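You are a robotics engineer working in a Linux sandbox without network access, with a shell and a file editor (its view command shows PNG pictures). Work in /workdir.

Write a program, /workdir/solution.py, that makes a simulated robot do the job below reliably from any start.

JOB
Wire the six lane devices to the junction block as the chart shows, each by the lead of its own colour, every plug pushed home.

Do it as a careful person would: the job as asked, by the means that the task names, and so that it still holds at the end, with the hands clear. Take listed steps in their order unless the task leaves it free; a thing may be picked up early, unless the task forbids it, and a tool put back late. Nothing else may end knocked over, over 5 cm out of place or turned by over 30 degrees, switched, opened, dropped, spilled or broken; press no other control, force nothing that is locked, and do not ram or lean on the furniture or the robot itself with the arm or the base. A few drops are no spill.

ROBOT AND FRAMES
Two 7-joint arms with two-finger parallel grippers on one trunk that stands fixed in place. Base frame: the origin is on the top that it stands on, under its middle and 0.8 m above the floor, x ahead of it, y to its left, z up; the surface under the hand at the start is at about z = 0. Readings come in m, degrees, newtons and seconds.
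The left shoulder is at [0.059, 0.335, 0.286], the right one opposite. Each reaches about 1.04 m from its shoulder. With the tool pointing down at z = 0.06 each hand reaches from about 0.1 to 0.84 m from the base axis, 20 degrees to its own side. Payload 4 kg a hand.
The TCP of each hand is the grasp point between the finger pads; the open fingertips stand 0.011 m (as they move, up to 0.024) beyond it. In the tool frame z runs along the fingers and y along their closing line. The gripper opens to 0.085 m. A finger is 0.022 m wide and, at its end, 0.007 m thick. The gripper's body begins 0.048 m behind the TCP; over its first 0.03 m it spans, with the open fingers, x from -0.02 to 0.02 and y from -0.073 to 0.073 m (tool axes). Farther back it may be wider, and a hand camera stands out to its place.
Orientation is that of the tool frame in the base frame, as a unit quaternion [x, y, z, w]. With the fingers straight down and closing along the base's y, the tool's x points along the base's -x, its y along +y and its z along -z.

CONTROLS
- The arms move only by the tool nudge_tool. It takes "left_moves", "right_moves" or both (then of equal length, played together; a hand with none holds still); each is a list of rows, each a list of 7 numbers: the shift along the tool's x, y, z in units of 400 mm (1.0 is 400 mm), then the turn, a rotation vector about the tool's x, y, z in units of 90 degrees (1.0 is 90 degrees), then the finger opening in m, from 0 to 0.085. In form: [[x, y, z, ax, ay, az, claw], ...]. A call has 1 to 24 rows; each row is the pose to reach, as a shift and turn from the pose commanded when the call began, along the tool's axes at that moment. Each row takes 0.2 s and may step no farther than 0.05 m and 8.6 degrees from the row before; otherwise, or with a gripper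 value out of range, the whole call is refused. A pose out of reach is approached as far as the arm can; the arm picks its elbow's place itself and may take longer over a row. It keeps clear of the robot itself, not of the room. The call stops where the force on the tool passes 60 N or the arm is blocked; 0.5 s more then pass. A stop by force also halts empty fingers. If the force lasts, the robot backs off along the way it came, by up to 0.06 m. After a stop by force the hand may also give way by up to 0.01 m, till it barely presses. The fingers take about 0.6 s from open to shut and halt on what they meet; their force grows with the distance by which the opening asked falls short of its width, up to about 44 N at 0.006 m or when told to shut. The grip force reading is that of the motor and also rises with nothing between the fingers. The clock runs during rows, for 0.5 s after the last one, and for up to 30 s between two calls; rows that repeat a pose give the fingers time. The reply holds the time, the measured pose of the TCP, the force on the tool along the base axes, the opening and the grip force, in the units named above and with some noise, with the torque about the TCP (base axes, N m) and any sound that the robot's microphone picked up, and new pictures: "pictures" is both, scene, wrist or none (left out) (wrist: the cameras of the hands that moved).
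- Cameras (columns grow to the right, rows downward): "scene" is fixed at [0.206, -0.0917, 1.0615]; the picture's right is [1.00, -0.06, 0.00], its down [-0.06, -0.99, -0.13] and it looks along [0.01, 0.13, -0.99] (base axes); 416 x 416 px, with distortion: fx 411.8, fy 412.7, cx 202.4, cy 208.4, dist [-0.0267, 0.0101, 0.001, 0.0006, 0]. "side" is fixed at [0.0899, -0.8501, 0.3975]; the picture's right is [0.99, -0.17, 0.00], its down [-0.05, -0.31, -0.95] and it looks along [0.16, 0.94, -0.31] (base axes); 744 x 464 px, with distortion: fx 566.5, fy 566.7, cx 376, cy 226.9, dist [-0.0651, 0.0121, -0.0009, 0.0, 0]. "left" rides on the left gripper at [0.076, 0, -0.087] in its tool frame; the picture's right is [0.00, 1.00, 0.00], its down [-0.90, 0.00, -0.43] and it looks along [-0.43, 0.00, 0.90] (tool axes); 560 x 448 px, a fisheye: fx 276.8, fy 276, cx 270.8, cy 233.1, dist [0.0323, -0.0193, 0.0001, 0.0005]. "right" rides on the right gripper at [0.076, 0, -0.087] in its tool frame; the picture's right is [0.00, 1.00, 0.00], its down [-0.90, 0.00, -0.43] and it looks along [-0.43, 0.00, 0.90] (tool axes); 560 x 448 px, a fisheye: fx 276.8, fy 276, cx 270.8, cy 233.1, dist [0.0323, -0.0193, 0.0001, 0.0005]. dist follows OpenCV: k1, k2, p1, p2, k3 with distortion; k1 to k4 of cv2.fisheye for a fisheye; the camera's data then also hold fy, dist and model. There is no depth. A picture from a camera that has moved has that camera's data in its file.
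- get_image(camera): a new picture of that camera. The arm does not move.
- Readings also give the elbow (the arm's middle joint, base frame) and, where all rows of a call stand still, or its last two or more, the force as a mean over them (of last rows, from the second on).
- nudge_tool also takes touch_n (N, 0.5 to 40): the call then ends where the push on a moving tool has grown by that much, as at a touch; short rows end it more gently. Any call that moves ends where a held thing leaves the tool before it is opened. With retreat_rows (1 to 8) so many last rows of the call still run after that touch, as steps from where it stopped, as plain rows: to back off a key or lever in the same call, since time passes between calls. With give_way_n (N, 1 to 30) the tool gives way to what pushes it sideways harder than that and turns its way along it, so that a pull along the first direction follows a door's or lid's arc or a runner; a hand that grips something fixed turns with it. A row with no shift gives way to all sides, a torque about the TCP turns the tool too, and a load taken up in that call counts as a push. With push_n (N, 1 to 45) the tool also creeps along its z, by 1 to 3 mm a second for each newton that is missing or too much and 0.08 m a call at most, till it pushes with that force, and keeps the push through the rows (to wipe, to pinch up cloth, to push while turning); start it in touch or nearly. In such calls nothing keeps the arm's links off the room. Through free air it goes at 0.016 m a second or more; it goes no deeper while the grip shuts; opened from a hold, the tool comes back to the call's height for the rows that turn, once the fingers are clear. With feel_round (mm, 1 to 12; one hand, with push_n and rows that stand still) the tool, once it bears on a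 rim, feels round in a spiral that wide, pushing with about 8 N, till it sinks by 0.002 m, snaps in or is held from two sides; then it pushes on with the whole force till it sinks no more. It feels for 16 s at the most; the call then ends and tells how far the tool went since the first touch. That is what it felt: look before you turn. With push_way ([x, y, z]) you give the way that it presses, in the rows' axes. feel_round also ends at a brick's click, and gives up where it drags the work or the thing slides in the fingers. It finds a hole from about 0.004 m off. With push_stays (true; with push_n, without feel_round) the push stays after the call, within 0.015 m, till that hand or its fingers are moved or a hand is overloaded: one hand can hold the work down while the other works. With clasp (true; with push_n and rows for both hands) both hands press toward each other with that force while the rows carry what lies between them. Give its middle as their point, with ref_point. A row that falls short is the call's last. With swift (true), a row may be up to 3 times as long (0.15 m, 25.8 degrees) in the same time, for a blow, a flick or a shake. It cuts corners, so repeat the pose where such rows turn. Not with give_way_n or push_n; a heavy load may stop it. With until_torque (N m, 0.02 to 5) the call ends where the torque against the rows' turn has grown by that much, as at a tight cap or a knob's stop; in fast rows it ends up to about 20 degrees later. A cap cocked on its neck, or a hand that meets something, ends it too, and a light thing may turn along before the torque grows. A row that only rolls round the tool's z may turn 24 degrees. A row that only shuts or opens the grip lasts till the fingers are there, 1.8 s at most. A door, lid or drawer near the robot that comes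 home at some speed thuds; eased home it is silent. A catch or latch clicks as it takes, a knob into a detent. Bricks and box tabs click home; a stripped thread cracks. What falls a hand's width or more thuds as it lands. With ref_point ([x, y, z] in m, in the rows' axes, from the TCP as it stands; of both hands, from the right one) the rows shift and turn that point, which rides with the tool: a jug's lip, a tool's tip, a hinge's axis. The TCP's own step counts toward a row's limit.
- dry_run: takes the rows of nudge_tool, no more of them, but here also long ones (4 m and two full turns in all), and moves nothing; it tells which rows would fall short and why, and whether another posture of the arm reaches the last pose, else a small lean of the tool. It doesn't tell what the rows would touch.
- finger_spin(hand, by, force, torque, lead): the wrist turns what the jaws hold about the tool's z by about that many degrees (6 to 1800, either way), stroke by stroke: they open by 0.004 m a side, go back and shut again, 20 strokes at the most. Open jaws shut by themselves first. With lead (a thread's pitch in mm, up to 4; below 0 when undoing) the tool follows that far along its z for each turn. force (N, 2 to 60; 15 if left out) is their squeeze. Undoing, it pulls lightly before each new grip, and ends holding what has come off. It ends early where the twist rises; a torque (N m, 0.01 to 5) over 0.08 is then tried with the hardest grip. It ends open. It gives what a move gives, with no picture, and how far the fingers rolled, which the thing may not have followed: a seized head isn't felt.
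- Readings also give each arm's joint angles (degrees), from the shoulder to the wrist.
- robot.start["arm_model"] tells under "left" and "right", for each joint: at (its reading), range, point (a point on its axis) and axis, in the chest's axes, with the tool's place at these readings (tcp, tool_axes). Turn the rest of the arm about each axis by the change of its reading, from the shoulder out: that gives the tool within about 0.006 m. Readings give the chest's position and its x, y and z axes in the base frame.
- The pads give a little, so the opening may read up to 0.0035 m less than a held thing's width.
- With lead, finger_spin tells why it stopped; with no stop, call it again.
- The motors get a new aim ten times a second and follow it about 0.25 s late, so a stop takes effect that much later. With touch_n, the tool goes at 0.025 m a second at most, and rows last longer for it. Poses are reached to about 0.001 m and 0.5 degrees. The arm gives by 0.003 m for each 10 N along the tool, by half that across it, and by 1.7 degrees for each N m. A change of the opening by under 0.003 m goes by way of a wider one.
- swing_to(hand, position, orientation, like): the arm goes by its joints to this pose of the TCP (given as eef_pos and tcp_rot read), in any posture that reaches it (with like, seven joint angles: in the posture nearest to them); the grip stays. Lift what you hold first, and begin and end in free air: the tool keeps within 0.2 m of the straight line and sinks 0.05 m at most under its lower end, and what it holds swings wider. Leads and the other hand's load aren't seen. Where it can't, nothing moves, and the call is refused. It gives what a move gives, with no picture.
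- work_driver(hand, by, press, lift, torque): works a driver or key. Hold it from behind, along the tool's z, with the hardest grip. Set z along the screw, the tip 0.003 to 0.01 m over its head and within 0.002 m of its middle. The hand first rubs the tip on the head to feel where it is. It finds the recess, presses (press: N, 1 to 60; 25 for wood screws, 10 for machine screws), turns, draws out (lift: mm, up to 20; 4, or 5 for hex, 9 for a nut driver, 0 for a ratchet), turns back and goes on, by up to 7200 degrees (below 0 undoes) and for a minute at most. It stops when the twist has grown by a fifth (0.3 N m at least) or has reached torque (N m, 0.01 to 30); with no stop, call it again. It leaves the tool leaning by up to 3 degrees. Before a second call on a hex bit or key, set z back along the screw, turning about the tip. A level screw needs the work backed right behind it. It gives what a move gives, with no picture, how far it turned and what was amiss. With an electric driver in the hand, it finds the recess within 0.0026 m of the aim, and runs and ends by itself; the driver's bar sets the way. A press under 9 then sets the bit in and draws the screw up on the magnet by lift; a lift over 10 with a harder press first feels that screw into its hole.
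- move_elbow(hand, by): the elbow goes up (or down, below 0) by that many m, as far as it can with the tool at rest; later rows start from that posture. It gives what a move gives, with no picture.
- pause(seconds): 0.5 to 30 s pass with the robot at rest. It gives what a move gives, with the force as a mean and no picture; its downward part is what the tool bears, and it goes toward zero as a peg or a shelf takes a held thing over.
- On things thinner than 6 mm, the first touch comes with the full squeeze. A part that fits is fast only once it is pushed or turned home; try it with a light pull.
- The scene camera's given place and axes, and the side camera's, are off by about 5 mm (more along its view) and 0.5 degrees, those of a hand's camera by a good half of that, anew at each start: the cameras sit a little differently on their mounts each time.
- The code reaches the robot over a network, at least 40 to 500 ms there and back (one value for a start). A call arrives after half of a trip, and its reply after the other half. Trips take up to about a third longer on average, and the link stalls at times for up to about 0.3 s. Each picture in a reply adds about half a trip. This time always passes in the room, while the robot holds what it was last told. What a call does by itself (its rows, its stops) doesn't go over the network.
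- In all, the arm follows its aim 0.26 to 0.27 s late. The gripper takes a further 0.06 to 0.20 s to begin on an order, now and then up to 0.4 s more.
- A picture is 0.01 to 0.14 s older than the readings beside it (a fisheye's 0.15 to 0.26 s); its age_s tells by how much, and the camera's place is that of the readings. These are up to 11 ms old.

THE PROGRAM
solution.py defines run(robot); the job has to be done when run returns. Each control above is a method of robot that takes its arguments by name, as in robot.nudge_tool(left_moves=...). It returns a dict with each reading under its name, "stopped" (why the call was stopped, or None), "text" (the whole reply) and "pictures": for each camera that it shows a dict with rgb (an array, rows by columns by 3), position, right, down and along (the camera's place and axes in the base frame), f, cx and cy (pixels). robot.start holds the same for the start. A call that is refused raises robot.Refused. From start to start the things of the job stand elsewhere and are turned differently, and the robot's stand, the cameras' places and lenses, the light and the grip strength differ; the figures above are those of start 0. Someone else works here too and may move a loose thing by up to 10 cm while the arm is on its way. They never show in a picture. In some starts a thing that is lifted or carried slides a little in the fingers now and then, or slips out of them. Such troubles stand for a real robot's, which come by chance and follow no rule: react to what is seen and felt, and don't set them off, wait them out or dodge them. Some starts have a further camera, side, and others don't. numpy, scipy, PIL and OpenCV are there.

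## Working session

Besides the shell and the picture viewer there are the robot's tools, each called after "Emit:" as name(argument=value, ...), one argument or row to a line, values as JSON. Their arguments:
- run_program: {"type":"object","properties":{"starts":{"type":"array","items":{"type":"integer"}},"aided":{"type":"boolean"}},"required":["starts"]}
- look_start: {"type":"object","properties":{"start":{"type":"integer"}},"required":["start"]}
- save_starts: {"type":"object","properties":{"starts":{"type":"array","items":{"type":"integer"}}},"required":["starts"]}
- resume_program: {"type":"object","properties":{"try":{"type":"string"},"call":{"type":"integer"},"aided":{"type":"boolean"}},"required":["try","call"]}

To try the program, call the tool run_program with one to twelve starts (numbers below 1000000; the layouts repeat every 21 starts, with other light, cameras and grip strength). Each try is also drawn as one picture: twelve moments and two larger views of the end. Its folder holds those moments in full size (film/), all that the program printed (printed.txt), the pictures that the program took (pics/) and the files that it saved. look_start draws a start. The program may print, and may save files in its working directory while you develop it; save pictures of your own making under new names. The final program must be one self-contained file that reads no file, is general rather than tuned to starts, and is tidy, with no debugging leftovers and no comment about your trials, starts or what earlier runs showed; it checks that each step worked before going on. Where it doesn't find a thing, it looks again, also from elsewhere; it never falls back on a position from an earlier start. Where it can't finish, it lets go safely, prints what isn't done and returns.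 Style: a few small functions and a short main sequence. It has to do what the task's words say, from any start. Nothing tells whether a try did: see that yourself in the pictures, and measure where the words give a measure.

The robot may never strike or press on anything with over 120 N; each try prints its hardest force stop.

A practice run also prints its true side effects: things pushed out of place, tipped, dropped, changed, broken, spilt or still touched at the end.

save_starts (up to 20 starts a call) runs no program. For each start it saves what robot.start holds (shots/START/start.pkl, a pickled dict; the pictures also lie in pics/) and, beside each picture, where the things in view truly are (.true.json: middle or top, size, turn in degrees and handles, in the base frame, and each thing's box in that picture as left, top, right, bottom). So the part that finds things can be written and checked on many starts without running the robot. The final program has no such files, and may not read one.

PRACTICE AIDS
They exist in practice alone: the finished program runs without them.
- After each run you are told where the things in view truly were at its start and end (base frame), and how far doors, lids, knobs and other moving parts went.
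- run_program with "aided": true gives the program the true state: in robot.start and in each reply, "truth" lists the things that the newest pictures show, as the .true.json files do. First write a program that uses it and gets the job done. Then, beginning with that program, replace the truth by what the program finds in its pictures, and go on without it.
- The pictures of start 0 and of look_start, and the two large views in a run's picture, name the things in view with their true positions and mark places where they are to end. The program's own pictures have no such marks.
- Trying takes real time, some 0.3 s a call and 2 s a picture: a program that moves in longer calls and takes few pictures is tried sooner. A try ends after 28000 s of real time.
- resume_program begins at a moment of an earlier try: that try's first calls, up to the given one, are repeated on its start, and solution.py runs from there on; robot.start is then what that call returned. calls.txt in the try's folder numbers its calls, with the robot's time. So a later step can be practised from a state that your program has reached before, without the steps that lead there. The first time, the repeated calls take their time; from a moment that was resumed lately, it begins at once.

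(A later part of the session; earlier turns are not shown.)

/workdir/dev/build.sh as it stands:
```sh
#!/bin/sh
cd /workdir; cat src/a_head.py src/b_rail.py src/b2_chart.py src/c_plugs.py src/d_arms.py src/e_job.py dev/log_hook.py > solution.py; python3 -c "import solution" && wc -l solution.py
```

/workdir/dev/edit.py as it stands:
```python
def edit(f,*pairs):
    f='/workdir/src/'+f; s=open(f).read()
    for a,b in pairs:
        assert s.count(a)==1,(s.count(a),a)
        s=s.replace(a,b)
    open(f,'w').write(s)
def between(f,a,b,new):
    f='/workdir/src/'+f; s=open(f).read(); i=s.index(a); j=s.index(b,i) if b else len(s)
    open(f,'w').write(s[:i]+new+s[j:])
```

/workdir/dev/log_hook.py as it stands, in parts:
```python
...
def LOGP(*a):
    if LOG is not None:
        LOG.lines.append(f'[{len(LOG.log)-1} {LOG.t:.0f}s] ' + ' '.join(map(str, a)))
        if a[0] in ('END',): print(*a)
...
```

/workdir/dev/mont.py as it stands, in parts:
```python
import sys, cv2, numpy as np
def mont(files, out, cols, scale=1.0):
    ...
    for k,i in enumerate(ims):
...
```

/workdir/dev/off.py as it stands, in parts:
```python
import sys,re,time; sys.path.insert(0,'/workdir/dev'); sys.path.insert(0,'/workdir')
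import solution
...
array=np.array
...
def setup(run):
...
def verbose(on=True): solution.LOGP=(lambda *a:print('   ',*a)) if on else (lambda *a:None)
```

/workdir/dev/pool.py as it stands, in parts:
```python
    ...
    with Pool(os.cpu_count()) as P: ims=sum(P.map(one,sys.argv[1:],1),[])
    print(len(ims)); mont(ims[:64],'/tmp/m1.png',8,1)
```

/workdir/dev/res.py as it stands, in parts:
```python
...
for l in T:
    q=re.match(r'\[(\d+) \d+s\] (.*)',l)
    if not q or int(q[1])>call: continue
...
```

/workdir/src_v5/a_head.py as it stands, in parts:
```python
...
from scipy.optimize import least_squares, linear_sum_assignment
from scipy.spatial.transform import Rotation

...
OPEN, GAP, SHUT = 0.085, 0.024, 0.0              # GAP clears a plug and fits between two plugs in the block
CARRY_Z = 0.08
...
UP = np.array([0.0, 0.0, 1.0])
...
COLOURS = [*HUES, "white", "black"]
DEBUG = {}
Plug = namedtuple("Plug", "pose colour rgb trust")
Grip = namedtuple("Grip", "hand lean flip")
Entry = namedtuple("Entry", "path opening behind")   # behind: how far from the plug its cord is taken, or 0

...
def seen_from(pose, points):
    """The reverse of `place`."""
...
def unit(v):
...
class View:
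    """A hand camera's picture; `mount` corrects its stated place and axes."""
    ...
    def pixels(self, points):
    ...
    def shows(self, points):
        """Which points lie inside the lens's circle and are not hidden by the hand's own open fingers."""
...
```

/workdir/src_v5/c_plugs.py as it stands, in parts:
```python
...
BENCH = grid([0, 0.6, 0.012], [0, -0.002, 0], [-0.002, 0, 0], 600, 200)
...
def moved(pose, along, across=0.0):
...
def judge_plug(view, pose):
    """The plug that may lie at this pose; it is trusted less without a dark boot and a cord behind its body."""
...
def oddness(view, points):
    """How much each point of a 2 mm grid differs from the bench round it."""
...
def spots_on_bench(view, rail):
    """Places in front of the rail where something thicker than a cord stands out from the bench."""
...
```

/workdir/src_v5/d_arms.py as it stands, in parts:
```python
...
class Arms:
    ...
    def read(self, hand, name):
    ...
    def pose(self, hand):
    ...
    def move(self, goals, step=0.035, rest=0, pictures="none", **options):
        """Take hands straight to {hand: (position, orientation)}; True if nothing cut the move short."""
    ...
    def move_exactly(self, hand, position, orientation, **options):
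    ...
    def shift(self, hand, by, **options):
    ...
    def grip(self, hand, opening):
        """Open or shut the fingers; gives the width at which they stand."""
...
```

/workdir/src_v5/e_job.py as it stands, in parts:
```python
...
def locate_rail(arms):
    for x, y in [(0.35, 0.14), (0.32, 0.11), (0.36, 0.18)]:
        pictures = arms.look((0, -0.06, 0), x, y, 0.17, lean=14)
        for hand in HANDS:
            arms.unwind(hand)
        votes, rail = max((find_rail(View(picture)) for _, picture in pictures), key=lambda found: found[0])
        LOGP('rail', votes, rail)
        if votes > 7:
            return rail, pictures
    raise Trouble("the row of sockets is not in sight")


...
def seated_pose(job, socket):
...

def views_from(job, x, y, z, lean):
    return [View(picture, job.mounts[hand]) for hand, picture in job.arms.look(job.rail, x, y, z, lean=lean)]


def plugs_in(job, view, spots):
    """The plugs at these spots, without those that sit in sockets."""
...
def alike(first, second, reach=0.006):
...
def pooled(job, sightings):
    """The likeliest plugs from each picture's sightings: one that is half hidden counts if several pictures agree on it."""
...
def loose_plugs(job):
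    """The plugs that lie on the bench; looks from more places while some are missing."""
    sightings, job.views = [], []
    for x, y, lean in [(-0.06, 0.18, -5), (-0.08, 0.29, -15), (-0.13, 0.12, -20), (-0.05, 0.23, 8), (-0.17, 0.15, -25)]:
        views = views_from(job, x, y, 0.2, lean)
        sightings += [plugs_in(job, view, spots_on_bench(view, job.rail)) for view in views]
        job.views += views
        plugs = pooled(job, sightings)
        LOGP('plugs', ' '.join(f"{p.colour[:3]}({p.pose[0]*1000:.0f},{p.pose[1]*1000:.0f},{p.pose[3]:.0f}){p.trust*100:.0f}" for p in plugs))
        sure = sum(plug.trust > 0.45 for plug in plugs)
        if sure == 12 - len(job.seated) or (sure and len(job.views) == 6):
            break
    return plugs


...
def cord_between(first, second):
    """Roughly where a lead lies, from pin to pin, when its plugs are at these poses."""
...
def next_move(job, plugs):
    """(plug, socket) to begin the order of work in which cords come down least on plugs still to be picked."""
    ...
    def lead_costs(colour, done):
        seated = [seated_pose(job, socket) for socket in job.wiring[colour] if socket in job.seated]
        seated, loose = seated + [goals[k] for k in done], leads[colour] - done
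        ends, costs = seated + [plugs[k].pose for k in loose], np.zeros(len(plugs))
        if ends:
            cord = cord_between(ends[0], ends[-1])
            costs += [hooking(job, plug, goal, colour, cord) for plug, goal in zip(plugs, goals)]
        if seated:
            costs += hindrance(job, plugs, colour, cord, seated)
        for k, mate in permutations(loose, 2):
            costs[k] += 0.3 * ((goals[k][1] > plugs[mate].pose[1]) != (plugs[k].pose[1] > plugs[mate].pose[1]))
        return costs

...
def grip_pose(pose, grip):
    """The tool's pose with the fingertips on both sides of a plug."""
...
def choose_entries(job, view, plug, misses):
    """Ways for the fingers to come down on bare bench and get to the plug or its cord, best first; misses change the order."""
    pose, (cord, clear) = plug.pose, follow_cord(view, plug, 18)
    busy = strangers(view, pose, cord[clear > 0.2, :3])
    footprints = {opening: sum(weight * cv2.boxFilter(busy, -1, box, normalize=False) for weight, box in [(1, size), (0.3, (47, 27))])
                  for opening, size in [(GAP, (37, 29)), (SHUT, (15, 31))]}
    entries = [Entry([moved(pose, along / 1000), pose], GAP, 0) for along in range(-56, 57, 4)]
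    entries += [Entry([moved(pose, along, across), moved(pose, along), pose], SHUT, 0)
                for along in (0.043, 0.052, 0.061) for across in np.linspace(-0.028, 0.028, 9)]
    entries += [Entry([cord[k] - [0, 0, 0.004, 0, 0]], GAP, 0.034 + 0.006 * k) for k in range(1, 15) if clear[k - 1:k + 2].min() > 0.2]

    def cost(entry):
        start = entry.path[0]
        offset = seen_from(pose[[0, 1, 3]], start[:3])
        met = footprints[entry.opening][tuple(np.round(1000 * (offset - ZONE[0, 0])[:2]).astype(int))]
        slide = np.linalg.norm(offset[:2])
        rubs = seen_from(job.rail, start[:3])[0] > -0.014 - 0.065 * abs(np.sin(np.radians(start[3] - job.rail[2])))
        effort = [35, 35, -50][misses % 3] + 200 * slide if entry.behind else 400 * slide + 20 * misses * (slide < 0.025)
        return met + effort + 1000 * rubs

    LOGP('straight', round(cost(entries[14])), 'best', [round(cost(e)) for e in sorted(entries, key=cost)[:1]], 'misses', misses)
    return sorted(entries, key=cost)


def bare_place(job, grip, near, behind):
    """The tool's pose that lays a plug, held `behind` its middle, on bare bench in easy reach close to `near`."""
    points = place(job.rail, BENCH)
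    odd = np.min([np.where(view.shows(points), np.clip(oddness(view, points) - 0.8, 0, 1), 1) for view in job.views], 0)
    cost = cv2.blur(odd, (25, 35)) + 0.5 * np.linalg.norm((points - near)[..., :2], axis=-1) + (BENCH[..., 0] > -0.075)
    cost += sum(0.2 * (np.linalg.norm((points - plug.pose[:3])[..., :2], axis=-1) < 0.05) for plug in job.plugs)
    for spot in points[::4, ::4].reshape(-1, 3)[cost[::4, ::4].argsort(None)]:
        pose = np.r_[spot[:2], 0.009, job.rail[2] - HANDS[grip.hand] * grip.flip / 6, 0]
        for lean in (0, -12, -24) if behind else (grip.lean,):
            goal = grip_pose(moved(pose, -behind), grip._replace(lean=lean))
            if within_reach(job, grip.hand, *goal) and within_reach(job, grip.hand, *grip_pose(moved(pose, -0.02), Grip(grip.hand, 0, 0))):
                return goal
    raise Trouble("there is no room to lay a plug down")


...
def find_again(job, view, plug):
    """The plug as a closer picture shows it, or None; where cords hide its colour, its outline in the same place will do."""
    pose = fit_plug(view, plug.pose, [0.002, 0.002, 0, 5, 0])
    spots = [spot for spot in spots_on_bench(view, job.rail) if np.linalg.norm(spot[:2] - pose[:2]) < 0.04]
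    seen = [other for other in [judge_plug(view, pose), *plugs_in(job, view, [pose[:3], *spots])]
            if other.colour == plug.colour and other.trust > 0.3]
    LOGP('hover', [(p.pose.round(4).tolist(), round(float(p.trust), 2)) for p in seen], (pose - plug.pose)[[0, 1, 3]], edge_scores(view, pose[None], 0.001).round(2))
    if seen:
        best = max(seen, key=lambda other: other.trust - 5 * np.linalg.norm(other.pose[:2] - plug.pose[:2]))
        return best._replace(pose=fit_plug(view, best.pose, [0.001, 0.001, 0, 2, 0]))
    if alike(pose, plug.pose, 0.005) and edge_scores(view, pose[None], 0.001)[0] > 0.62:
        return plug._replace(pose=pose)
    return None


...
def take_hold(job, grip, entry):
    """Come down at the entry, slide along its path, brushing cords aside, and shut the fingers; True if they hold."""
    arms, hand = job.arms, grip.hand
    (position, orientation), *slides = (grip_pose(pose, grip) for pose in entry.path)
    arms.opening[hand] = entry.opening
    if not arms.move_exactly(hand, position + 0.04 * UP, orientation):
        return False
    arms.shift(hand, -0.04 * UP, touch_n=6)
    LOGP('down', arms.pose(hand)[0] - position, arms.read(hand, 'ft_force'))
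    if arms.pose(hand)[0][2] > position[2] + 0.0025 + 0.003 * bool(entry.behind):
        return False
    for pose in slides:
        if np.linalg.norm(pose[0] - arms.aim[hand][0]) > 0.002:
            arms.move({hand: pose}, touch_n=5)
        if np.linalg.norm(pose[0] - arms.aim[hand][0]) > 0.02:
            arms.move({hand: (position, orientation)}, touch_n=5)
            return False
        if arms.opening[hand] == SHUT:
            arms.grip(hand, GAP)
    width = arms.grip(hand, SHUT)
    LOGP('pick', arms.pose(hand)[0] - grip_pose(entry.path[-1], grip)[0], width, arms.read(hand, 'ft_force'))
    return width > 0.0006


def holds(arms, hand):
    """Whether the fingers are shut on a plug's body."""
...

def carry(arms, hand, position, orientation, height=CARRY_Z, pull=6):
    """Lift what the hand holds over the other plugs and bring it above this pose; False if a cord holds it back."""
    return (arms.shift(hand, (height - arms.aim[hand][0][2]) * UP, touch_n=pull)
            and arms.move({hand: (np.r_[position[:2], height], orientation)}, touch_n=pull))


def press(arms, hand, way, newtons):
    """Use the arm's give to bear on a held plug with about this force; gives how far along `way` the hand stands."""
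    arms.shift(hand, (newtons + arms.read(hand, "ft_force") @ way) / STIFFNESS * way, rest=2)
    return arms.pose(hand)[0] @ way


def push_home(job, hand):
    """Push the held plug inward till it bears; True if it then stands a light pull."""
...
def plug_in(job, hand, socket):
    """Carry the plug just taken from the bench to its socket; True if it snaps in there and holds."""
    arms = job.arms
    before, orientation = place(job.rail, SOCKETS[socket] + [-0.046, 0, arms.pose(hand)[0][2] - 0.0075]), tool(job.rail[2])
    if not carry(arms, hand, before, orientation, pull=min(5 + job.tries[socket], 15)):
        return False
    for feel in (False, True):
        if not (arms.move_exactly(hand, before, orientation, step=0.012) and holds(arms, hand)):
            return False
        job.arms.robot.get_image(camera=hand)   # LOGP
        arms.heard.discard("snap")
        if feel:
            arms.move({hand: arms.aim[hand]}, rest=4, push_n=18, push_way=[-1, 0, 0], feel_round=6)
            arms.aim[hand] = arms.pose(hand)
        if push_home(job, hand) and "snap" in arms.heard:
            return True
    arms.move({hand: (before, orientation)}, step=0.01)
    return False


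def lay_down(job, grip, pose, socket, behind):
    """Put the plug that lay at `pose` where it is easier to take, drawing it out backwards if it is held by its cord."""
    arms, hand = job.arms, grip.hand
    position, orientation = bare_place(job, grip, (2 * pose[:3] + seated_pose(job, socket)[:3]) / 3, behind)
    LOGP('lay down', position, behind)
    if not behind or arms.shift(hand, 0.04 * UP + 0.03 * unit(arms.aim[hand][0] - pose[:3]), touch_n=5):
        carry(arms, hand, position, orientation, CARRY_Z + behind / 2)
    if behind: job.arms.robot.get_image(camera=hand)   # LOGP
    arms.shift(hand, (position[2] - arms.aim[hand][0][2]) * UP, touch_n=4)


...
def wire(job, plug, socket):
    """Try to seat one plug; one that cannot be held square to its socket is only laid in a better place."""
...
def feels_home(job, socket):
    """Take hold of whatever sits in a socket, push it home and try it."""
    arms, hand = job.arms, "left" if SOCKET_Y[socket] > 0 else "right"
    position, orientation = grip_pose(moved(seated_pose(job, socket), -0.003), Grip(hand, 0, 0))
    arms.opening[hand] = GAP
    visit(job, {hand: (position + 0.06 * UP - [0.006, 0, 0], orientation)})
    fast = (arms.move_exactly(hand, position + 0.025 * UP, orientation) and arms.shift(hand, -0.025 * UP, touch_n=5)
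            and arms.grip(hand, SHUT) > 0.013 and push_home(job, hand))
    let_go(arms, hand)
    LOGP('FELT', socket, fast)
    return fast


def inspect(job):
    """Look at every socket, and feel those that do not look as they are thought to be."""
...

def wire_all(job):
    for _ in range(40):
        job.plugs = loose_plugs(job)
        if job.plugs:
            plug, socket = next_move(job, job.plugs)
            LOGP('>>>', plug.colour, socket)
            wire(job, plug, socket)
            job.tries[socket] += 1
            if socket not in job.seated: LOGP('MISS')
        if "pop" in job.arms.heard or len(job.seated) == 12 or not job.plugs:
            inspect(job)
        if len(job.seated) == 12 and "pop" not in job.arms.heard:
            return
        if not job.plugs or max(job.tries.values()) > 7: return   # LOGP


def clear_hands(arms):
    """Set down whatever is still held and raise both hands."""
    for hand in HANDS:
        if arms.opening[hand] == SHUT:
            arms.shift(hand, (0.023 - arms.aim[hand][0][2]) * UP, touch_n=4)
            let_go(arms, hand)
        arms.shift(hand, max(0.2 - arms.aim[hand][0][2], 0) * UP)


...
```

```bash
cd /workdir; python3 - <<'P'
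import sys; sys.path.insert(0,'dev'); from edit import *
edit('e_job.py',
# bare place: mean of the views, and modelled cords
('''    odd = np.min([np.where(view.shows(points), np.clip(oddness(view, points) - 0.8, 0, 1), 1) for view in job.views], 0)
    cost = cv2.blur(odd, (25, 35)) + 0.5 * np.linalg.norm((points - near)[..., :2], axis=-1) + (BENCH[..., 0] > -0.075)
    cost += sum(0.2 * (np.linalg.norm((points - plug.pose[:3])[..., :2], axis=-1) < 0.05) for plug in job.plugs)
    for spot in points[::4, ::4].reshape(-1, 3)[cost[::4, ::4].argsort(None)]:
''','''    shown = np.array([view.shows(points) for view in job.views]) + 1e-6
    odd = np.average(np.where(shown > 1, [np.clip(oddness(view, points) - 0.8, 0, 1) for view in job.views], 1), 0, shown)
    cost = (cv2.blur(odd, (25, 35)) + (BENCH[..., 0] > -0.075))[::4, ::4].ravel()
    spots = points[::4, ::4, :2].reshape(-1, 2)
    cost += 0.5 * np.linalg.norm(spots - near[:2], axis=1)
    for other in COLOURS:
        loose = [plug.pose for plug in job.plugs if plug.colour == other]
        ends = loose + seated_poses(job, other)
        cost += sum(0.2 * (np.linalg.norm(spots - pose[:2], axis=1) < 0.05) for pose in loose)
        if ends and other != colour:
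            cost += 0.12 * np.exp(-(cdist(spots, cord_between(ends[0], ends[-1])).min(1) / 0.04) ** 2)
    LOGP('bare', cost.min().round(3)); DEBUG['bare'] = cost
    for spot in spots[cost.argsort()]:
'''),
('def bare_place(job, grip, near, behind):','def bare_place(job, grip, colour, near, behind):'),
("        pose = np.r_[spot[:2], 0.009,","        pose = np.r_[spot, 0.009,"),
('''def views_from(job''','''def seated_poses(job, colour):
    return [seated_pose(job, socket) for socket in job.wiring[colour] if socket in job.seated]


def views_from(job'''),
('''        seated = [seated_pose(job, socket) for socket in job.wiring[colour] if socket in job.seated]
        seated, loose = seated + [goals[k] for k in done], leads[colour] - done
''','''        seated, loose = seated_poses(job, colour) + [goals[k] for k in done], leads[colour] - done
'''),
('''def lay_down(job, grip, pose, socket, behind):
    """Put the plug that lay at `pose` where it is easier to take, drawing it out backwards if it is held by its cord."""
    arms, hand = job.arms, grip.hand
    position, orientation = bare_place(job, grip, (2 * pose[:3] + seated_pose(job, socket)[:3]) / 3, behind)
    LOGP('lay down', position, behind)
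    if not behind or arms.shift(hand, 0.04 * UP + 0.03 * unit(arms.aim[hand][0] - pose[:3]), touch_n=5):
''','''def lay_down(job, grip, plug, socket, behind):
    """Put the held plug where it is easier to take, drawing it out backwards if it is held by its cord."""
    arms, hand = job.arms, grip.hand
    position, orientation = bare_place(job, grip, plug.colour, (2 * plug.pose + seated_pose(job, socket)) / 3, behind)
    LOGP('lay down', position, behind)
    if not behind or arms.shift(hand, 0.04 * UP + 0.03 * unit(arms.aim[hand][0] - plug.pose[:3]), touch_n=5):
'''),
("lay_down(job, grip, pose, socket, behind)\n","lay_down(job, grip, plug, socket, behind)\n"),
("pull=min(5 + job.tries[socket], 15)","pull=min(5 + job.tries[socket] / 2, 12)"),
('''    fast = (arms.move_exactly(hand, position + 0.025 * UP, orientation) and arms.shift(hand, -0.025 * UP, touch_n=5)
            and arms.grip(hand, SHUT) > 0.013 and push_home(job, hand))
''','''    for _ in range(2):
        if arms.move_exactly(hand, position + 0.025 * UP, orientation) and arms.shift(hand, -0.025 * UP, touch_n=6):
            break
    fast = arms.pose(hand)[0][2] < position[2] + 0.005 and arms.grip(hand, SHUT) > 0.013 and push_home(job, hand)
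'''),
)
edit('a_head.py',("from scipy.spatial.transform","from scipy.spatial.distance import cdist\nfrom scipy.spatial.transform"))
P
sh dev/build.sh
cat > /tmp/b.py <<'P'
import sys; sys.path.insert(0,'/workdir/dev')
from off import *
verbose(False); ims=[]
for run,call,col in [a.split(':') for a in sys.argv[1:]]:
    log,T,job=setup(run); call=int(call); seated=set()
    for l in T:
        q=re.match(r'\[(\d+) \d+s\] (.*)',l)
        if not q or int(q[1])>call: continue
        b=q[2]
        if b.startswith('>>>'):
            if int(q[1])<call: cur=int(b.split()[2]); seated.add(cur)
            else: sock=int(b.split()[2])
        elif b.startswith('MISS'): seated.discard(cur)
        elif b.startswith('FELT'): (seated.add if 'True' in b else seated.discard)(int(b.split()[1]))
    job.seated=seated; k=call; job.views=[]
    while any(l.startswith(f'[{k} ') and '] plugs ' in l for l in T):
        job.views+=[View(p,job.mounts[h]) for h,p in log[k][2]['pictures'].items()]; k-=1
    job.plugs=pooled(job,[plugs_in(job,v,spots_on_bench(v,job.rail)) for v in job.views])
    plug=min((p for p in job.plugs if p.colour==col),key=lambda p:abs(p.pose[1]-seated_pose(job,sock)[1]))
    hand='left' if plug.pose[1]>0 else 'right'
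    pos,_=bare_place(job,Grip(hand,0,0),col,(2*plug.pose+seated_pose(job,sock))/3,0)
    v=min(job.views,key=lambda v:np.linalg.norm(v.eye[:2]-pos[:2])); im=v.rgb.astype(np.uint8)[...,::-1].copy()
    for c in COLOURS:
        e=[p.pose for p in job.plugs if p.colour==c]+seated_poses(job,c)
        if e: cv2.polylines(im,[np.int32(v.pixels(np.c_[cord_between(e[0],e[-1]),np.full(80,.01)]))],False,(255,0,255),1)
    cv2.circle(im,np.int32(v.pixels(np.r_[pos[:2],0.01])).tolist(),6,(0,255,255),2); cv2.putText(im,f'{run} {call} {col}',(3,322),0,0.55,(0,255,255),1); ims.append(im[:330])
mont(ims,'/tmp/m1.png',3,1)
P
python3 /tmp/b.py 016_start63:200:green 016_start63:252:green 016_start64:136:green 016_start64:232:white 016_start64:298:blue 016_start66:285:blue 016_start66:351:yellow 016_start66:412:red 016_start63:50:white
```

```text
1002 solution.py
```

View /tmp/m1.png

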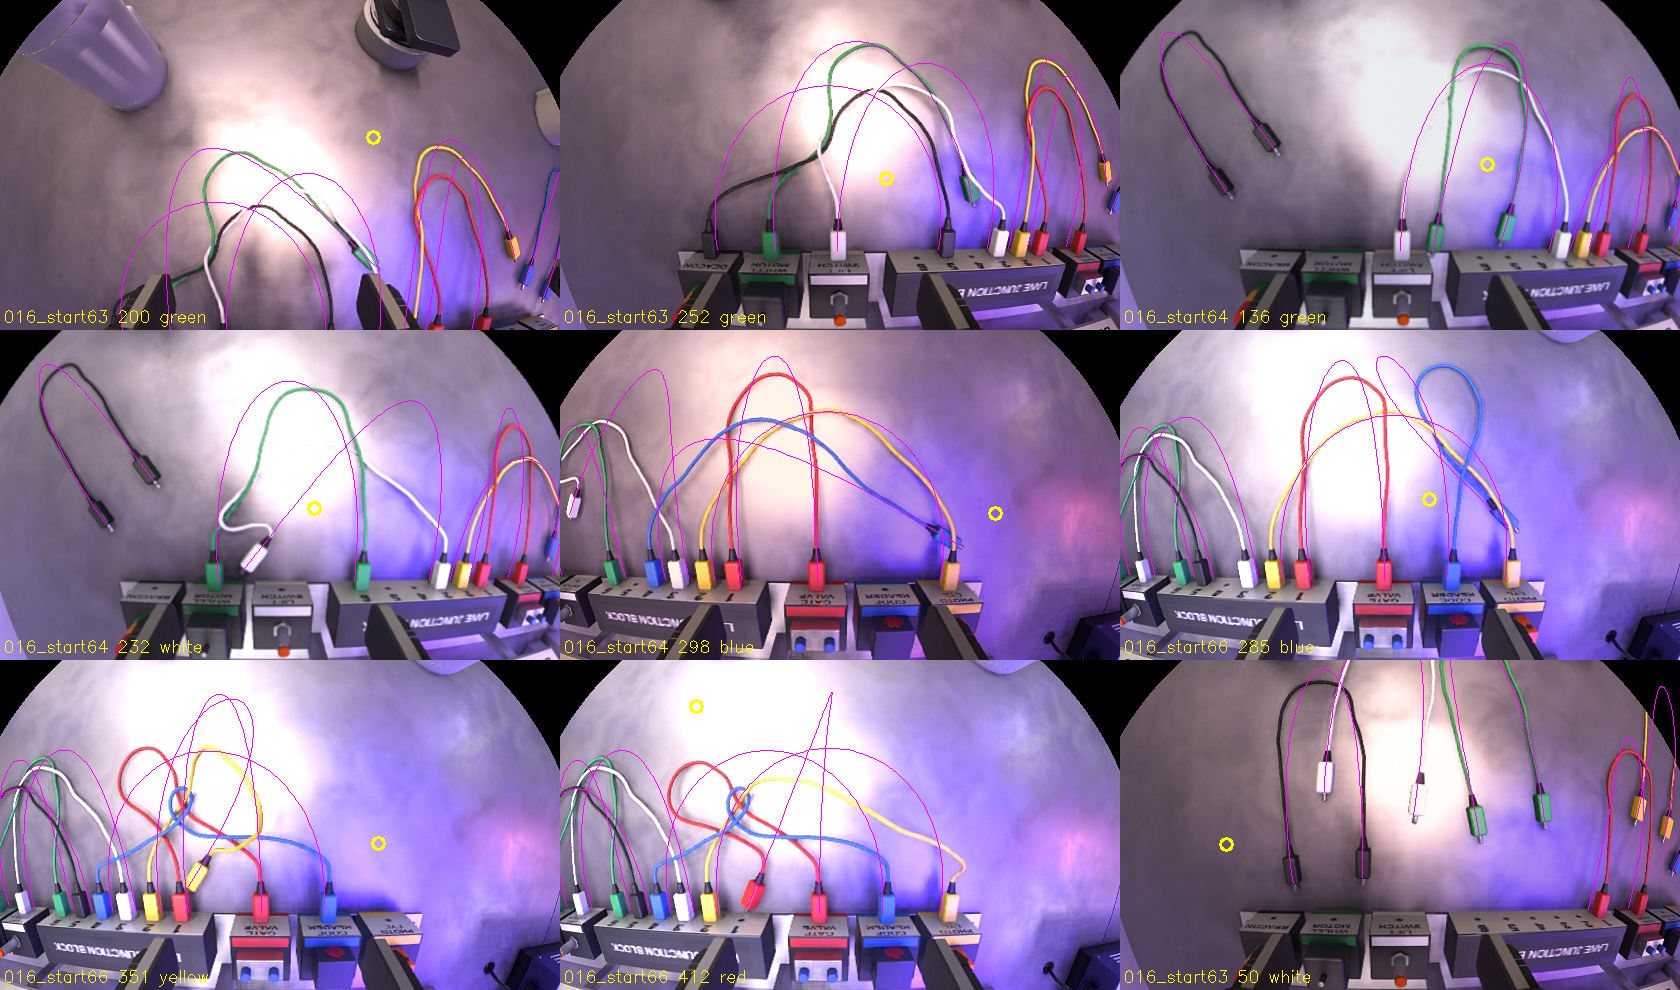

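```bash
cd /workdir; cat /tmp/order.py; ls shots | tr '\n' ' '
```

```text
import sys; sys.path.insert(0,'/workdir/dev')
from off import *
verbose(False)
for run in sys.argv[1:]:
    T=open(f'/workdir/runs/{run}/trace.txt').read().split('\n')
    m=[re.search(r'survey \[(.*?)\] (\{.*\})',l) for l in T if 'survey' in l][-1]; rail=np.array(m[1].split(),float)
    job=SimpleNamespace(rail=rail,wiring=W,seated=set(),tries=Counter())
    l=[l for l in T[:[i for i,l in enumerate(T) if '>>>' in l][0]] if ' plugs ' in l][-1]
    plugs=[Plug(np.array([int(x)/1000,int(y)/1000,0.008,int(a),0]),[k for k in COLOURS if k[:3]==c][0],None,0.7) for c,x,y,a in re.findall(r'(\w\w\w)\((-?\d+),(-?\d+),(-?\d+)\)',l)]
    out=[]; t=time.time()
    while plugs:
        p,s=next_move(job,plugs); out.append(f'{p.colour[:3]}{s}'); job.seated.add(s); plugs=[q for q in plugs if q is not p]
    print(run,*out,round(time.time()-t,1)); print('   was     ',*[''.join((l.split()[-2][:3],l.split()[-1])) for l in T if '>>>' in l][:16])
0 1 10 11 12 13 14 15 16 17 18 19 2 20 22 23 24 26 27 28 29 3 30 31 32 33 34 35 36 37 38 39 4 40 41 5 57 6 7 8 9 
```

```bash
cd /workdir; cat > dev/lay.py <<'P'
import sys,glob; sys.path.insert(0,'/workdir/dev')
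from off import *
verbose(False)
def layouts():
    L={}
    for d in sorted(glob.glob('/workdir/runs/01[1-9]*')):
        try: T=open(d+'/trace.txt').read().split('\n')
        except Exception: continue
        try:
            m=[re.search(r'survey \[(.*?)\] (\{.*\})',l) for l in T if 'survey' in l][-1]; rail=np.array(m[1].split(),float)
            l=[l for l in T[:[i for i,l in enumerate(T) if '>>>' in l][0]] if ' plugs ' in l][-1]
        except Exception: continue
        plugs=[Plug(np.array([int(x)/1000,int(y)/1000,0.008,int(a),0]),[k for k in COLOURS if k[:3]==c][0],None,0.7) for c,x,y,a in re.findall(r'(\w\w\w)\((-?\d+),(-?\d+),(-?\d+)\)',l)]
        if len(plugs)==12: L[int(d.split('start')[1])%21]=(rail,plugs)
    return L
if __name__=='__main__':
    for k,(rail,plugs) in sorted(layouts().items()):
        job=SimpleNamespace(rail=rail,wiring=W,seated=set(),tries=Counter())
        desc=' '.join(f"{p.colour[:3]}({q[0]*100:.0f},{q[1]*100:.0f},{p.pose[3]:.0f})" for p in sorted(plugs,key=lambda p:-p.pose[1]) for q in [seen_from(rail,p.pose[:3])])
        out=[]
        while plugs:
            p,s=next_move(job,plugs); mate=[q for q in plugs if q is not p and q.colour==p.colour]; g=seated_pose(job,s)
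            x=f'X{abs(g[1]-mate[0].pose[1])*100:.0f}' if mate and (g[1]>mate[0].pose[1])!=(p.pose[1]>mate[0].pose[1]) else ''
            out.append((s<5 or s==6,f'{p.colour[:3]}{s}{x}')); job.seated.add(s); plugs=[q for q in plugs if q is not p]
        if len(sys.argv)>1: print(k,desc)
        print(k,' '.join(o for l,o in out if l),'|',' '.join(o for l,o in out if not l))
P
python3 dev/lay.py v
```

```text
0 blu(-4,35,-25) blu(-8,28,-23) yel(-13,23,-12) yel(-14,15,-10) red(-5,12,-28) red(-9,5,-29) gre(-12,-1,12) gre(-10,-9,17) whi(-12,-15,-10) bla(-6,-21,-3) whi(-15,-24,-4) bla(-5,-29,3)
0 red2 red3 yel4 blu6 blu1 yel0 | whi9 bla7 gre10 gre8 whi5 bla11
1 blu(-4,36,-7) blu(-5,28,-6) yel(-10,23,5) yel(-9,15,7) red(-11,9,-7) red(-12,1,-8) gre(-4,-5,1) gre(-4,-13,1) whi(-14,-16,13) whi(-12,-23,13) bla(-13,-31,35) bla(-8,-38,35)
1 yel4 red2 red3 blu6 yel0 blu1 | whi5 whi9 gre10 gre8 bla7 bla11
2 blu(-14,35,12) blu(-11,27,15) yel(-12,22,-16) yel(-15,15,-20) red(-12,2,-19) gre(-6,-4,16) red(-15,-6,-22) gre(-5,-12,11) whi(-16,-13,-13) whi(-17,-21,-12) bla(-5,-30,-12) bla(-7,-37,-11)
2 yel4 red2 red3 blu6 yel0 blu1 | whi5 whi9 gre10 gre8 bla7 bla11
3 blu(-6,39,-25) blu(-10,32,-24) yel(-12,22,8) yel(-11,14,9) red(-8,10,5) red(-8,2,5) gre(-8,-2,-5) gre(-8,-10,-4) whi(-7,-15,9) whi(-6,-23,19) bla(-5,-28,-35) bla(-9,-35,-33)
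3 red2 red3 yel4 blu6 yel0 blu1 | whi5 whi9 gre10 gre8 bla7 bla11
4 blu(-12,38,-1) blu(-12,30,0) yel(-15,24,16) yel(-12,16,18) red(-5,12,-16) red(-7,4,-16) gre(-7,-2,-2) whi(-6,-7,-5) gre(-7,-10,-1) whi(-9,-14,-4) bla(-7,-32,-19) bla(-9,-40,-19)
4 red2 red3 yel4 blu1X6 blu6 yel0 | whi9 whi5 gre10 gre8 bla7 bla11
5 blu(-14,35,13) blu(-12,27,15) red(-6,15,9) yel(-15,13,-25) red(-5,7,10) yel(-18,6,-23) gre(-5,-1,-10) whi(-20,-6,-3) gre(-6,-9,-10) whi(-21,-14,-5) bla(-4,-20,-13) bla(-6,-28,-13)
5 yel0 red2 red3 blu6 yel4 blu1 | whi9 bla11 gre10 gre8 whi5 bla7
6 blu(-10,33,30) blu(-6,26,30) yel(-19,14,16) yel(-18,7,14) red(-13,1,-4) gre(-10,-3,-6) red(-13,-7,-4) gre(-10,-11,-5) whi(-9,-16,-10) whi(-10,-24,-4) bla(-7,-28,6) bla(-7,-36,6)
6 yel4 red2 blu6 blu1 yel0 red3 | gre8 whi5 whi9 gre10 bla7 bla11
7 blu(-9,36,27) blu(-5,29,27) yel(-16,21,14) yel(-15,13,10) red(-13,2,2) gre(-7,-1,8) red(-13,-6,0) gre(-5,-9,10) whi(-9,-15,12) whi(-7,-22,15) bla(-13,-28,14) bla(-11,-36,12)
7 yel4 red2 blu6 blu1 yel0 red3 | whi9 gre10 gre8 whi5 bla7 bla11
8 blu(-19,28,25) blu(-16,20,18) yel(-10,14,-2) red(-7,10,0) yel(-11,6,-3) red(-7,2,1) whi(-17,-7,-25) gre(-9,-8,19) whi(-21,-14,-21) gre(-6,-16,19) bla(-6,-31,17) bla(-4,-38,20)
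8 red2 red3 yel4 blu1 blu6 yel0 | whi5 gre10 gre8 whi9 bla7 bla11
9 blu(-12,37,37) blu(-7,30,34) yel(-12,23,4) red(-5,18,-21) yel(-12,16,-1) red(-8,10,-23) gre(-10,5,-16) gre(-12,-3,-16) whi(-14,-15,-4) whi(-14,-23,4) bla(-9,-29,-11) bla(-11,-37,-11)
9 yel4 red3 red2 blu6 yel0 blu1 | whi5 whi9 gre10 bla7 bla11 gre8
10 blu(-9,30,9) blu(-6,22,17) yel(-14,22,-11) yel(-16,14,-16) red(-5,11,0) red(-5,3,0) gre(-11,-2,-1) gre(-11,-10,-2) whi(-9,-15,4) whi(-8,-23,4) bla(-11,-30,10) bla(-10,-38,9)
10 red2 red3 blu6 yel4 blu1 yel0 | whi5 whi9 gre10 gre8 bla7 bla11
11 blu(-16,34,15) blu(-14,26,17) yel(-5,22,-21) yel(-9,15,-20) red(-12,10,1) red(-12,2,3) gre(-4,0,-1) gre(-5,-8,1) whi(-9,-15,-10) whi(-9,-22,-2) bla(-6,-31,-16) bla(-9,-38,-17)
11 yel4 red2 red3 blu6 yel0 blu1 | whi9 gre10 gre8 whi5 bla7 bla11
12 blu(-15,27,-22) yel(-7,23,-24) blu(-18,20,-24) yel(-10,16,-24) red(-7,10,4) red(-6,2,4) gre(-8,-2,0) whi(-9,-7,-9) gre(-7,-10,0) whi(-9,-15,-7) bla(-6,-22,-14) bla(-8,-30,-14)
12 red2 yel0 red3 blu1 yel4 blu6 | whi9 whi5 bla7 gre10 bla11 gre8
13 blu(-12,34,-33) blu(-17,28,-35) yel(-8,22,6) yel(-7,14,9) red(-13,10,7) red(-11,2,7) gre(-6,-3,0) whi(-17,-7,-9) gre(-6,-11,2) whi(-19,-15,-16) bla(-10,-30,-10) bla(-11,-38,-11)
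13 yel4 red2 yel0 red3 blu6 blu1 | whi9 gre10 gre8 whi5 bla7 bla11
14 blu(-16,27,-16) yel(-10,22,18) blu(-18,20,-15) yel(-8,15,18) red(-11,10,-1) red(-11,2,-2) gre(-7,-2,-3) gre(-8,-10,-2) whi(-8,-15,18) whi(-5,-22,21) bla(-18,-28,38) bla(-13,-35,38)
14 yel4 red2 yel0 red3 blu1 blu6 | bla11 whi5 whi9 gre10 gre8 bla7
15 blu(-13,34,-39) blu(-18,28,-39) yel(-16,15,-22) red(-8,9,-8) yel(-19,7,-17) red(-9,2,-8) gre(-11,-3,0) gre(-11,-11,-1) whi(-6,-15,-4) whi(-6,-23,4) bla(-16,-27,16) bla(-14,-35,16)
15 yel0 red2 yel4 red3 blu6 blu1 | whi5 whi9 bla11 gre10 gre8 bla7
16 blu(-14,36,-14) blu(-16,29,-16) yel(-15,16,9) red(-8,10,2) yel(-15,8,8) gre(-5,6,-4) red(-5,2,1) gre(-6,-2,-4) whi(-7,-16,4) whi(-5,-23,12) bla(-6,-33,-34) bla(-12,-37,-32)
16 yel0 red2 yel4 red3 blu6 blu1 | gre8X6 whi5 whi9 gre10 bla7 bla11
17 blu(-13,38,21) blu(-10,31,21) yel(-9,23,7) yel(-8,15,9) red(-5,10,3) gre(-12,4,4) red(-5,2,2) gre(-12,-4,0) whi(-6,-14,-12) bla(-12,-18,-2) whi(-6,-22,-7) bla(-12,-26,-2)
17 yel4 red2 yel0 red3 blu1X7 blu6 | whi5 whi9 bla11 bla7 gre10 gre8
18 blu(-9,38,-27) blu(-12,31,-21) yel(-12,22,13) yel(-10,14,13) red(-8,9,-19) red(-10,2,-18) gre(-7,-3,5) gre(-6,-11,7) whi(-8,-15,-12) whi(-9,-23,-8) bla(-9,-28,-5) bla(-10,-36,-7)
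18 red2 yel4 yel0 red3 blu1X7 blu6 | whi5 whi9 gre10 gre8 bla7 bla11
19 blu(-10,26,20) blu(-8,19,21) yel(-13,13,19) red(-7,10,11) yel(-13,5,19) red(-4,2,9) gre(-6,-2,15) whi(-16,-7,-14) gre(-4,-10,15) whi(-18,-15,-18) bla(-9,-21,-3) bla(-9,-29,-2)
19 blu6 red2 red3 yel4 blu1 yel0 | whi9 bla11 gre10 gre8 whi5 bla7
20 blu(-4,41,-5) blu(-5,33,-5) yel(-4,24,-10) yel(-6,16,-11) red(-11,11,15) red(-9,3,15) gre(-7,-1,0) whi(-16,-9,5) gre(-7,-9,0) whi(-15,-17,-1) bla(-12,-27,-29) bla(-16,-34,-31)
20 red3 yel4 red2 blu6 yel0 blu1 | whi9 gre10 gre8 whi5 bla7 bla11
```

```bash
cd /workdir; python3 - <<'P'
import sys; sys.path.insert(0,'dev'); from edit import *
between('e_job.py','def carry(','def press(','''def carry(arms, hand, position, orientation, pull=5):
    """Take what the hand holds to this pose; if a cord holds it back, give the cord some slack and return False."""
    start = arms.aim[hand][0]
    if arms.move({hand: (position, orientation)}, touch_n=pull):
        return True
    back = start - arms.aim[hand][0]
    arms.shift(hand, min(np.linalg.norm(back), 0.015) * unit(back))
    return False


def lift(arms, hand, height, pull=5):
    position, orientation = arms.aim[hand]
    return carry(arms, hand, np.r_[position[:2], height], orientation, pull)


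''')
edit('e_job.py',
('''    if not carry(arms, hand, before, orientation, pull=min(5 + job.tries[socket] / 2, 12)):
''','''    pull = min(5 + job.tries[socket] / 2, 12)
    if not (lift(arms, hand, CARRY_Z, pull) and carry(arms, hand, np.r_[before[:2], CARRY_Z], orientation, pull)):
'''),
('''        carry(arms, hand, position, orientation, CARRY_Z + behind / 2)
''','''        lift(arms, hand, CARRY_Z + behind / 2)
        carry(arms, hand, np.r_[position[:2], arms.aim[hand][0][2]], orientation)
'''),
('''    return width > 0.0006
''','''    if holds(arms, hand) and entry.along < 0.016:
        arms.move({hand: grip_pose(moved(entry.path[-1], entry.along - 0.02), grip)}, touch_n=4)
    return width > 0.0006
'''),
('''    """Come down at the entry, slide along its path, brushing cords aside, and shut the fingers; True if they hold."""''',
'''    """Come down at the entry, slide along its path, brushing cords aside, and shut the fingers; True if they hold.

    A plug that was reached from behind is drawn back, so that no cord stays lying on its pin.
    """'''),
('''    entries = [Entry([moved(pose, along / 1000), pose], GAP, 0) for along in range(-56, 57, 4)]
    entries += [Entry([moved(pose, along, across), moved(pose, along), pose], SHUT, 0)
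''','''    entries = [Entry([moved(pose, along), pose], GAP, along, 0) for along in np.linspace(-0.056, 0.056, 29)]
    entries += [Entry([moved(pose, along, across), moved(pose, along), pose], SHUT, along, 0)
'''),
("GAP, 0.034 + 0.006 * k)","GAP, 0, 0.034 + 0.006 * k)"),
("    if holds(arms, hand) and entry.along","    if holds(arms, hand) and not entry.behind and entry.along"),
('''            costs[k] += 0.3 * ((goals[k][1] > plugs[mate].pose[1]) != (plugs[k].pose[1] > plugs[mate].pose[1]))
''','''            past_mate = (goals[k][1] - plugs[mate].pose[1]) * np.sign(plugs[mate].pose[1] - plugs[k].pose[1])
            costs[k] += np.interp(past_mate, [-0.01, 0.06], [0, 0.7])
'''),
('''    seen = [other for other in [judge_plug(view, pose), *plugs_in(job, view, [pose[:3], *spots])]
            if other.colour''','''    there = judge_plug(view, pose)
    seen = [other for other in [there, *plugs_in(job, view, [pose[:3], *spots])]
            if other.colour'''),
("    if alike(pose, plug.pose, 0.005) and edge","    if there.trust < 0.45 and alike(pose, plug.pose, 0.005) and edge"),
('''        if job.plugs:
            plug, socket = next_move(job, job.plugs)
            LOGP('>>>', plug.colour, socket)
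            wire(job, plug, socket)
            job.tries[socket] += 1
            if socket not in job.seated: LOGP('MISS')
        if "pop" in job.arms.heard or len(job.seated) == 12 or not job.plugs:
''','''        stuck = not job.plugs
        if job.plugs:
            plug, socket = next_move(job, job.plugs)
            LOGP('>>>', plug.colour, socket)
            wire(job, plug, socket)
            job.tries[socket] += 1
            stuck = job.tries[socket] % 3 == 0
            if socket not in job.seated: LOGP('MISS')
        if stuck or "pop" in job.arms.heard or len(job.seated) == 12:
'''),
("        if not job.plugs or max(job.tries.values()) > 7: return   # LOGP\n",""),
)
edit('a_head.py',('''Entry = namedtuple("Entry", "path opening behind")   # behind: how far from the plug its cord is taken, or 0''',
'''Entry = namedtuple("Entry", "path opening along behind")   # behind: how far from the plug its cord is taken, or 0'''))
P
sh dev/build.sh; python3 dev/lay.py
```

```text
1021 solution.py
0 red2 red3 yel4 blu6 blu1 yel0 | whi9 bla7 gre10 gre8 whi5 bla11
1 yel4 red2 red3 blu6 yel0 blu1 | whi5 whi9 gre10 gre8 bla7 bla11
2 yel4 red2 red3 blu6 yel0 blu1 | whi5 whi9 gre10 gre8 bla7 bla11
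3 red2 red3 yel4 blu6 yel0 blu1 | whi5 whi9 gre10 gre8 bla7 bla11
4 red2 red3 yel4 blu6 blu1 yel0 | whi9 whi5 gre10 gre8 bla7 bla11
5 yel0 red2 red3 blu6 yel4 blu1 | whi9 bla11 gre10 gre8 whi5 bla7
6 yel4 red2 blu6 blu1 yel0 red3 | gre8 whi5 whi9 gre10 bla7 bla11
7 yel4 red2 blu6 blu1 yel0 red3 | whi9 gre10 gre8 whi5 bla7 bla11
8 red2 red3 yel4 blu1 blu6 yel0 | whi5 gre10 gre8 whi9 bla7 bla11
9 yel4 red3 red2 blu6 yel0 blu1 | whi5 whi9 gre10 bla7 bla11 gre8
10 red2 red3 blu6 yel4 blu1 yel0 | whi5 whi9 gre10 gre8 bla7 bla11
11 yel4 red2 red3 blu6 yel0 blu1 | whi9 gre10 gre8 whi5 bla7 bla11
12 red2 yel0 red3 blu1 yel4 blu6 | whi9 whi5 bla7 gre10 bla11 gre8
13 yel4 red2 yel0 red3 blu6 blu1 | whi9 gre10 gre8 whi5 bla7 bla11
14 yel4 red2 yel0 red3 blu1 blu6 | bla11 whi5 whi9 gre10 gre8 bla7
15 yel0 red2 yel4 red3 blu6 blu1 | whi5 whi9 bla11 gre10 gre8 bla7
16 yel0 red2 yel4 red3 blu6 blu1 | gre8X6 whi5 whi9 gre10 bla7 bla11
17 yel4 red2 yel0 red3 blu6 blu1 | whi5 whi9 bla11 bla7 gre10 gre8
18 red2 yel4 yel0 red3 blu6 blu1 | whi5 whi9 gre10 gre8 bla7 bla11
19 blu6 red2 red3 yel4 blu1 yel0 | whi9 bla11 gre10 gre8 whi5 bla7
20 red3 yel4 red2 blu6 yel0 blu1 | whi9 gre10 gre8 whi5 bla7 bla11
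```

```bash
cd /workdir; python3 - <<'P'
import sys; sys.path.insert(0,'dev'); from edit import *
between('e_job.py','def wire_all(','def clear_hands(','''def wire_all(job):
    """One plug a round; the sockets are inspected whenever something suggests that they are not as thought."""
    for _ in range(40):
        job.plugs, socket = loose_plugs(job), None
        if job.plugs:
            plug, socket = next_move(job, job.plugs)
            LOGP('>>>', plug.colour, socket)
            wire(job, plug, socket)
            if socket not in job.seated: LOGP('MISS')
        job.tries[socket] += 1
        if socket is None or job.tries[socket] % 3 == 0 or "pop" in job.arms.heard or len(job.seated) == 12:
            inspect(job)
        if (len(job.seated) == 12 and "pop" not in job.arms.heard) or job.tries[None] > 5:
            return


''')
edit('e_job.py',("        views = views_from(job, x, y, 0.2, lean)\n","        views = views_from(job, x, y + 0.015 * job.tries[None], 0.2, lean)\n"))
P
sh dev/build.sh
```

```text
1020 solution.py
```

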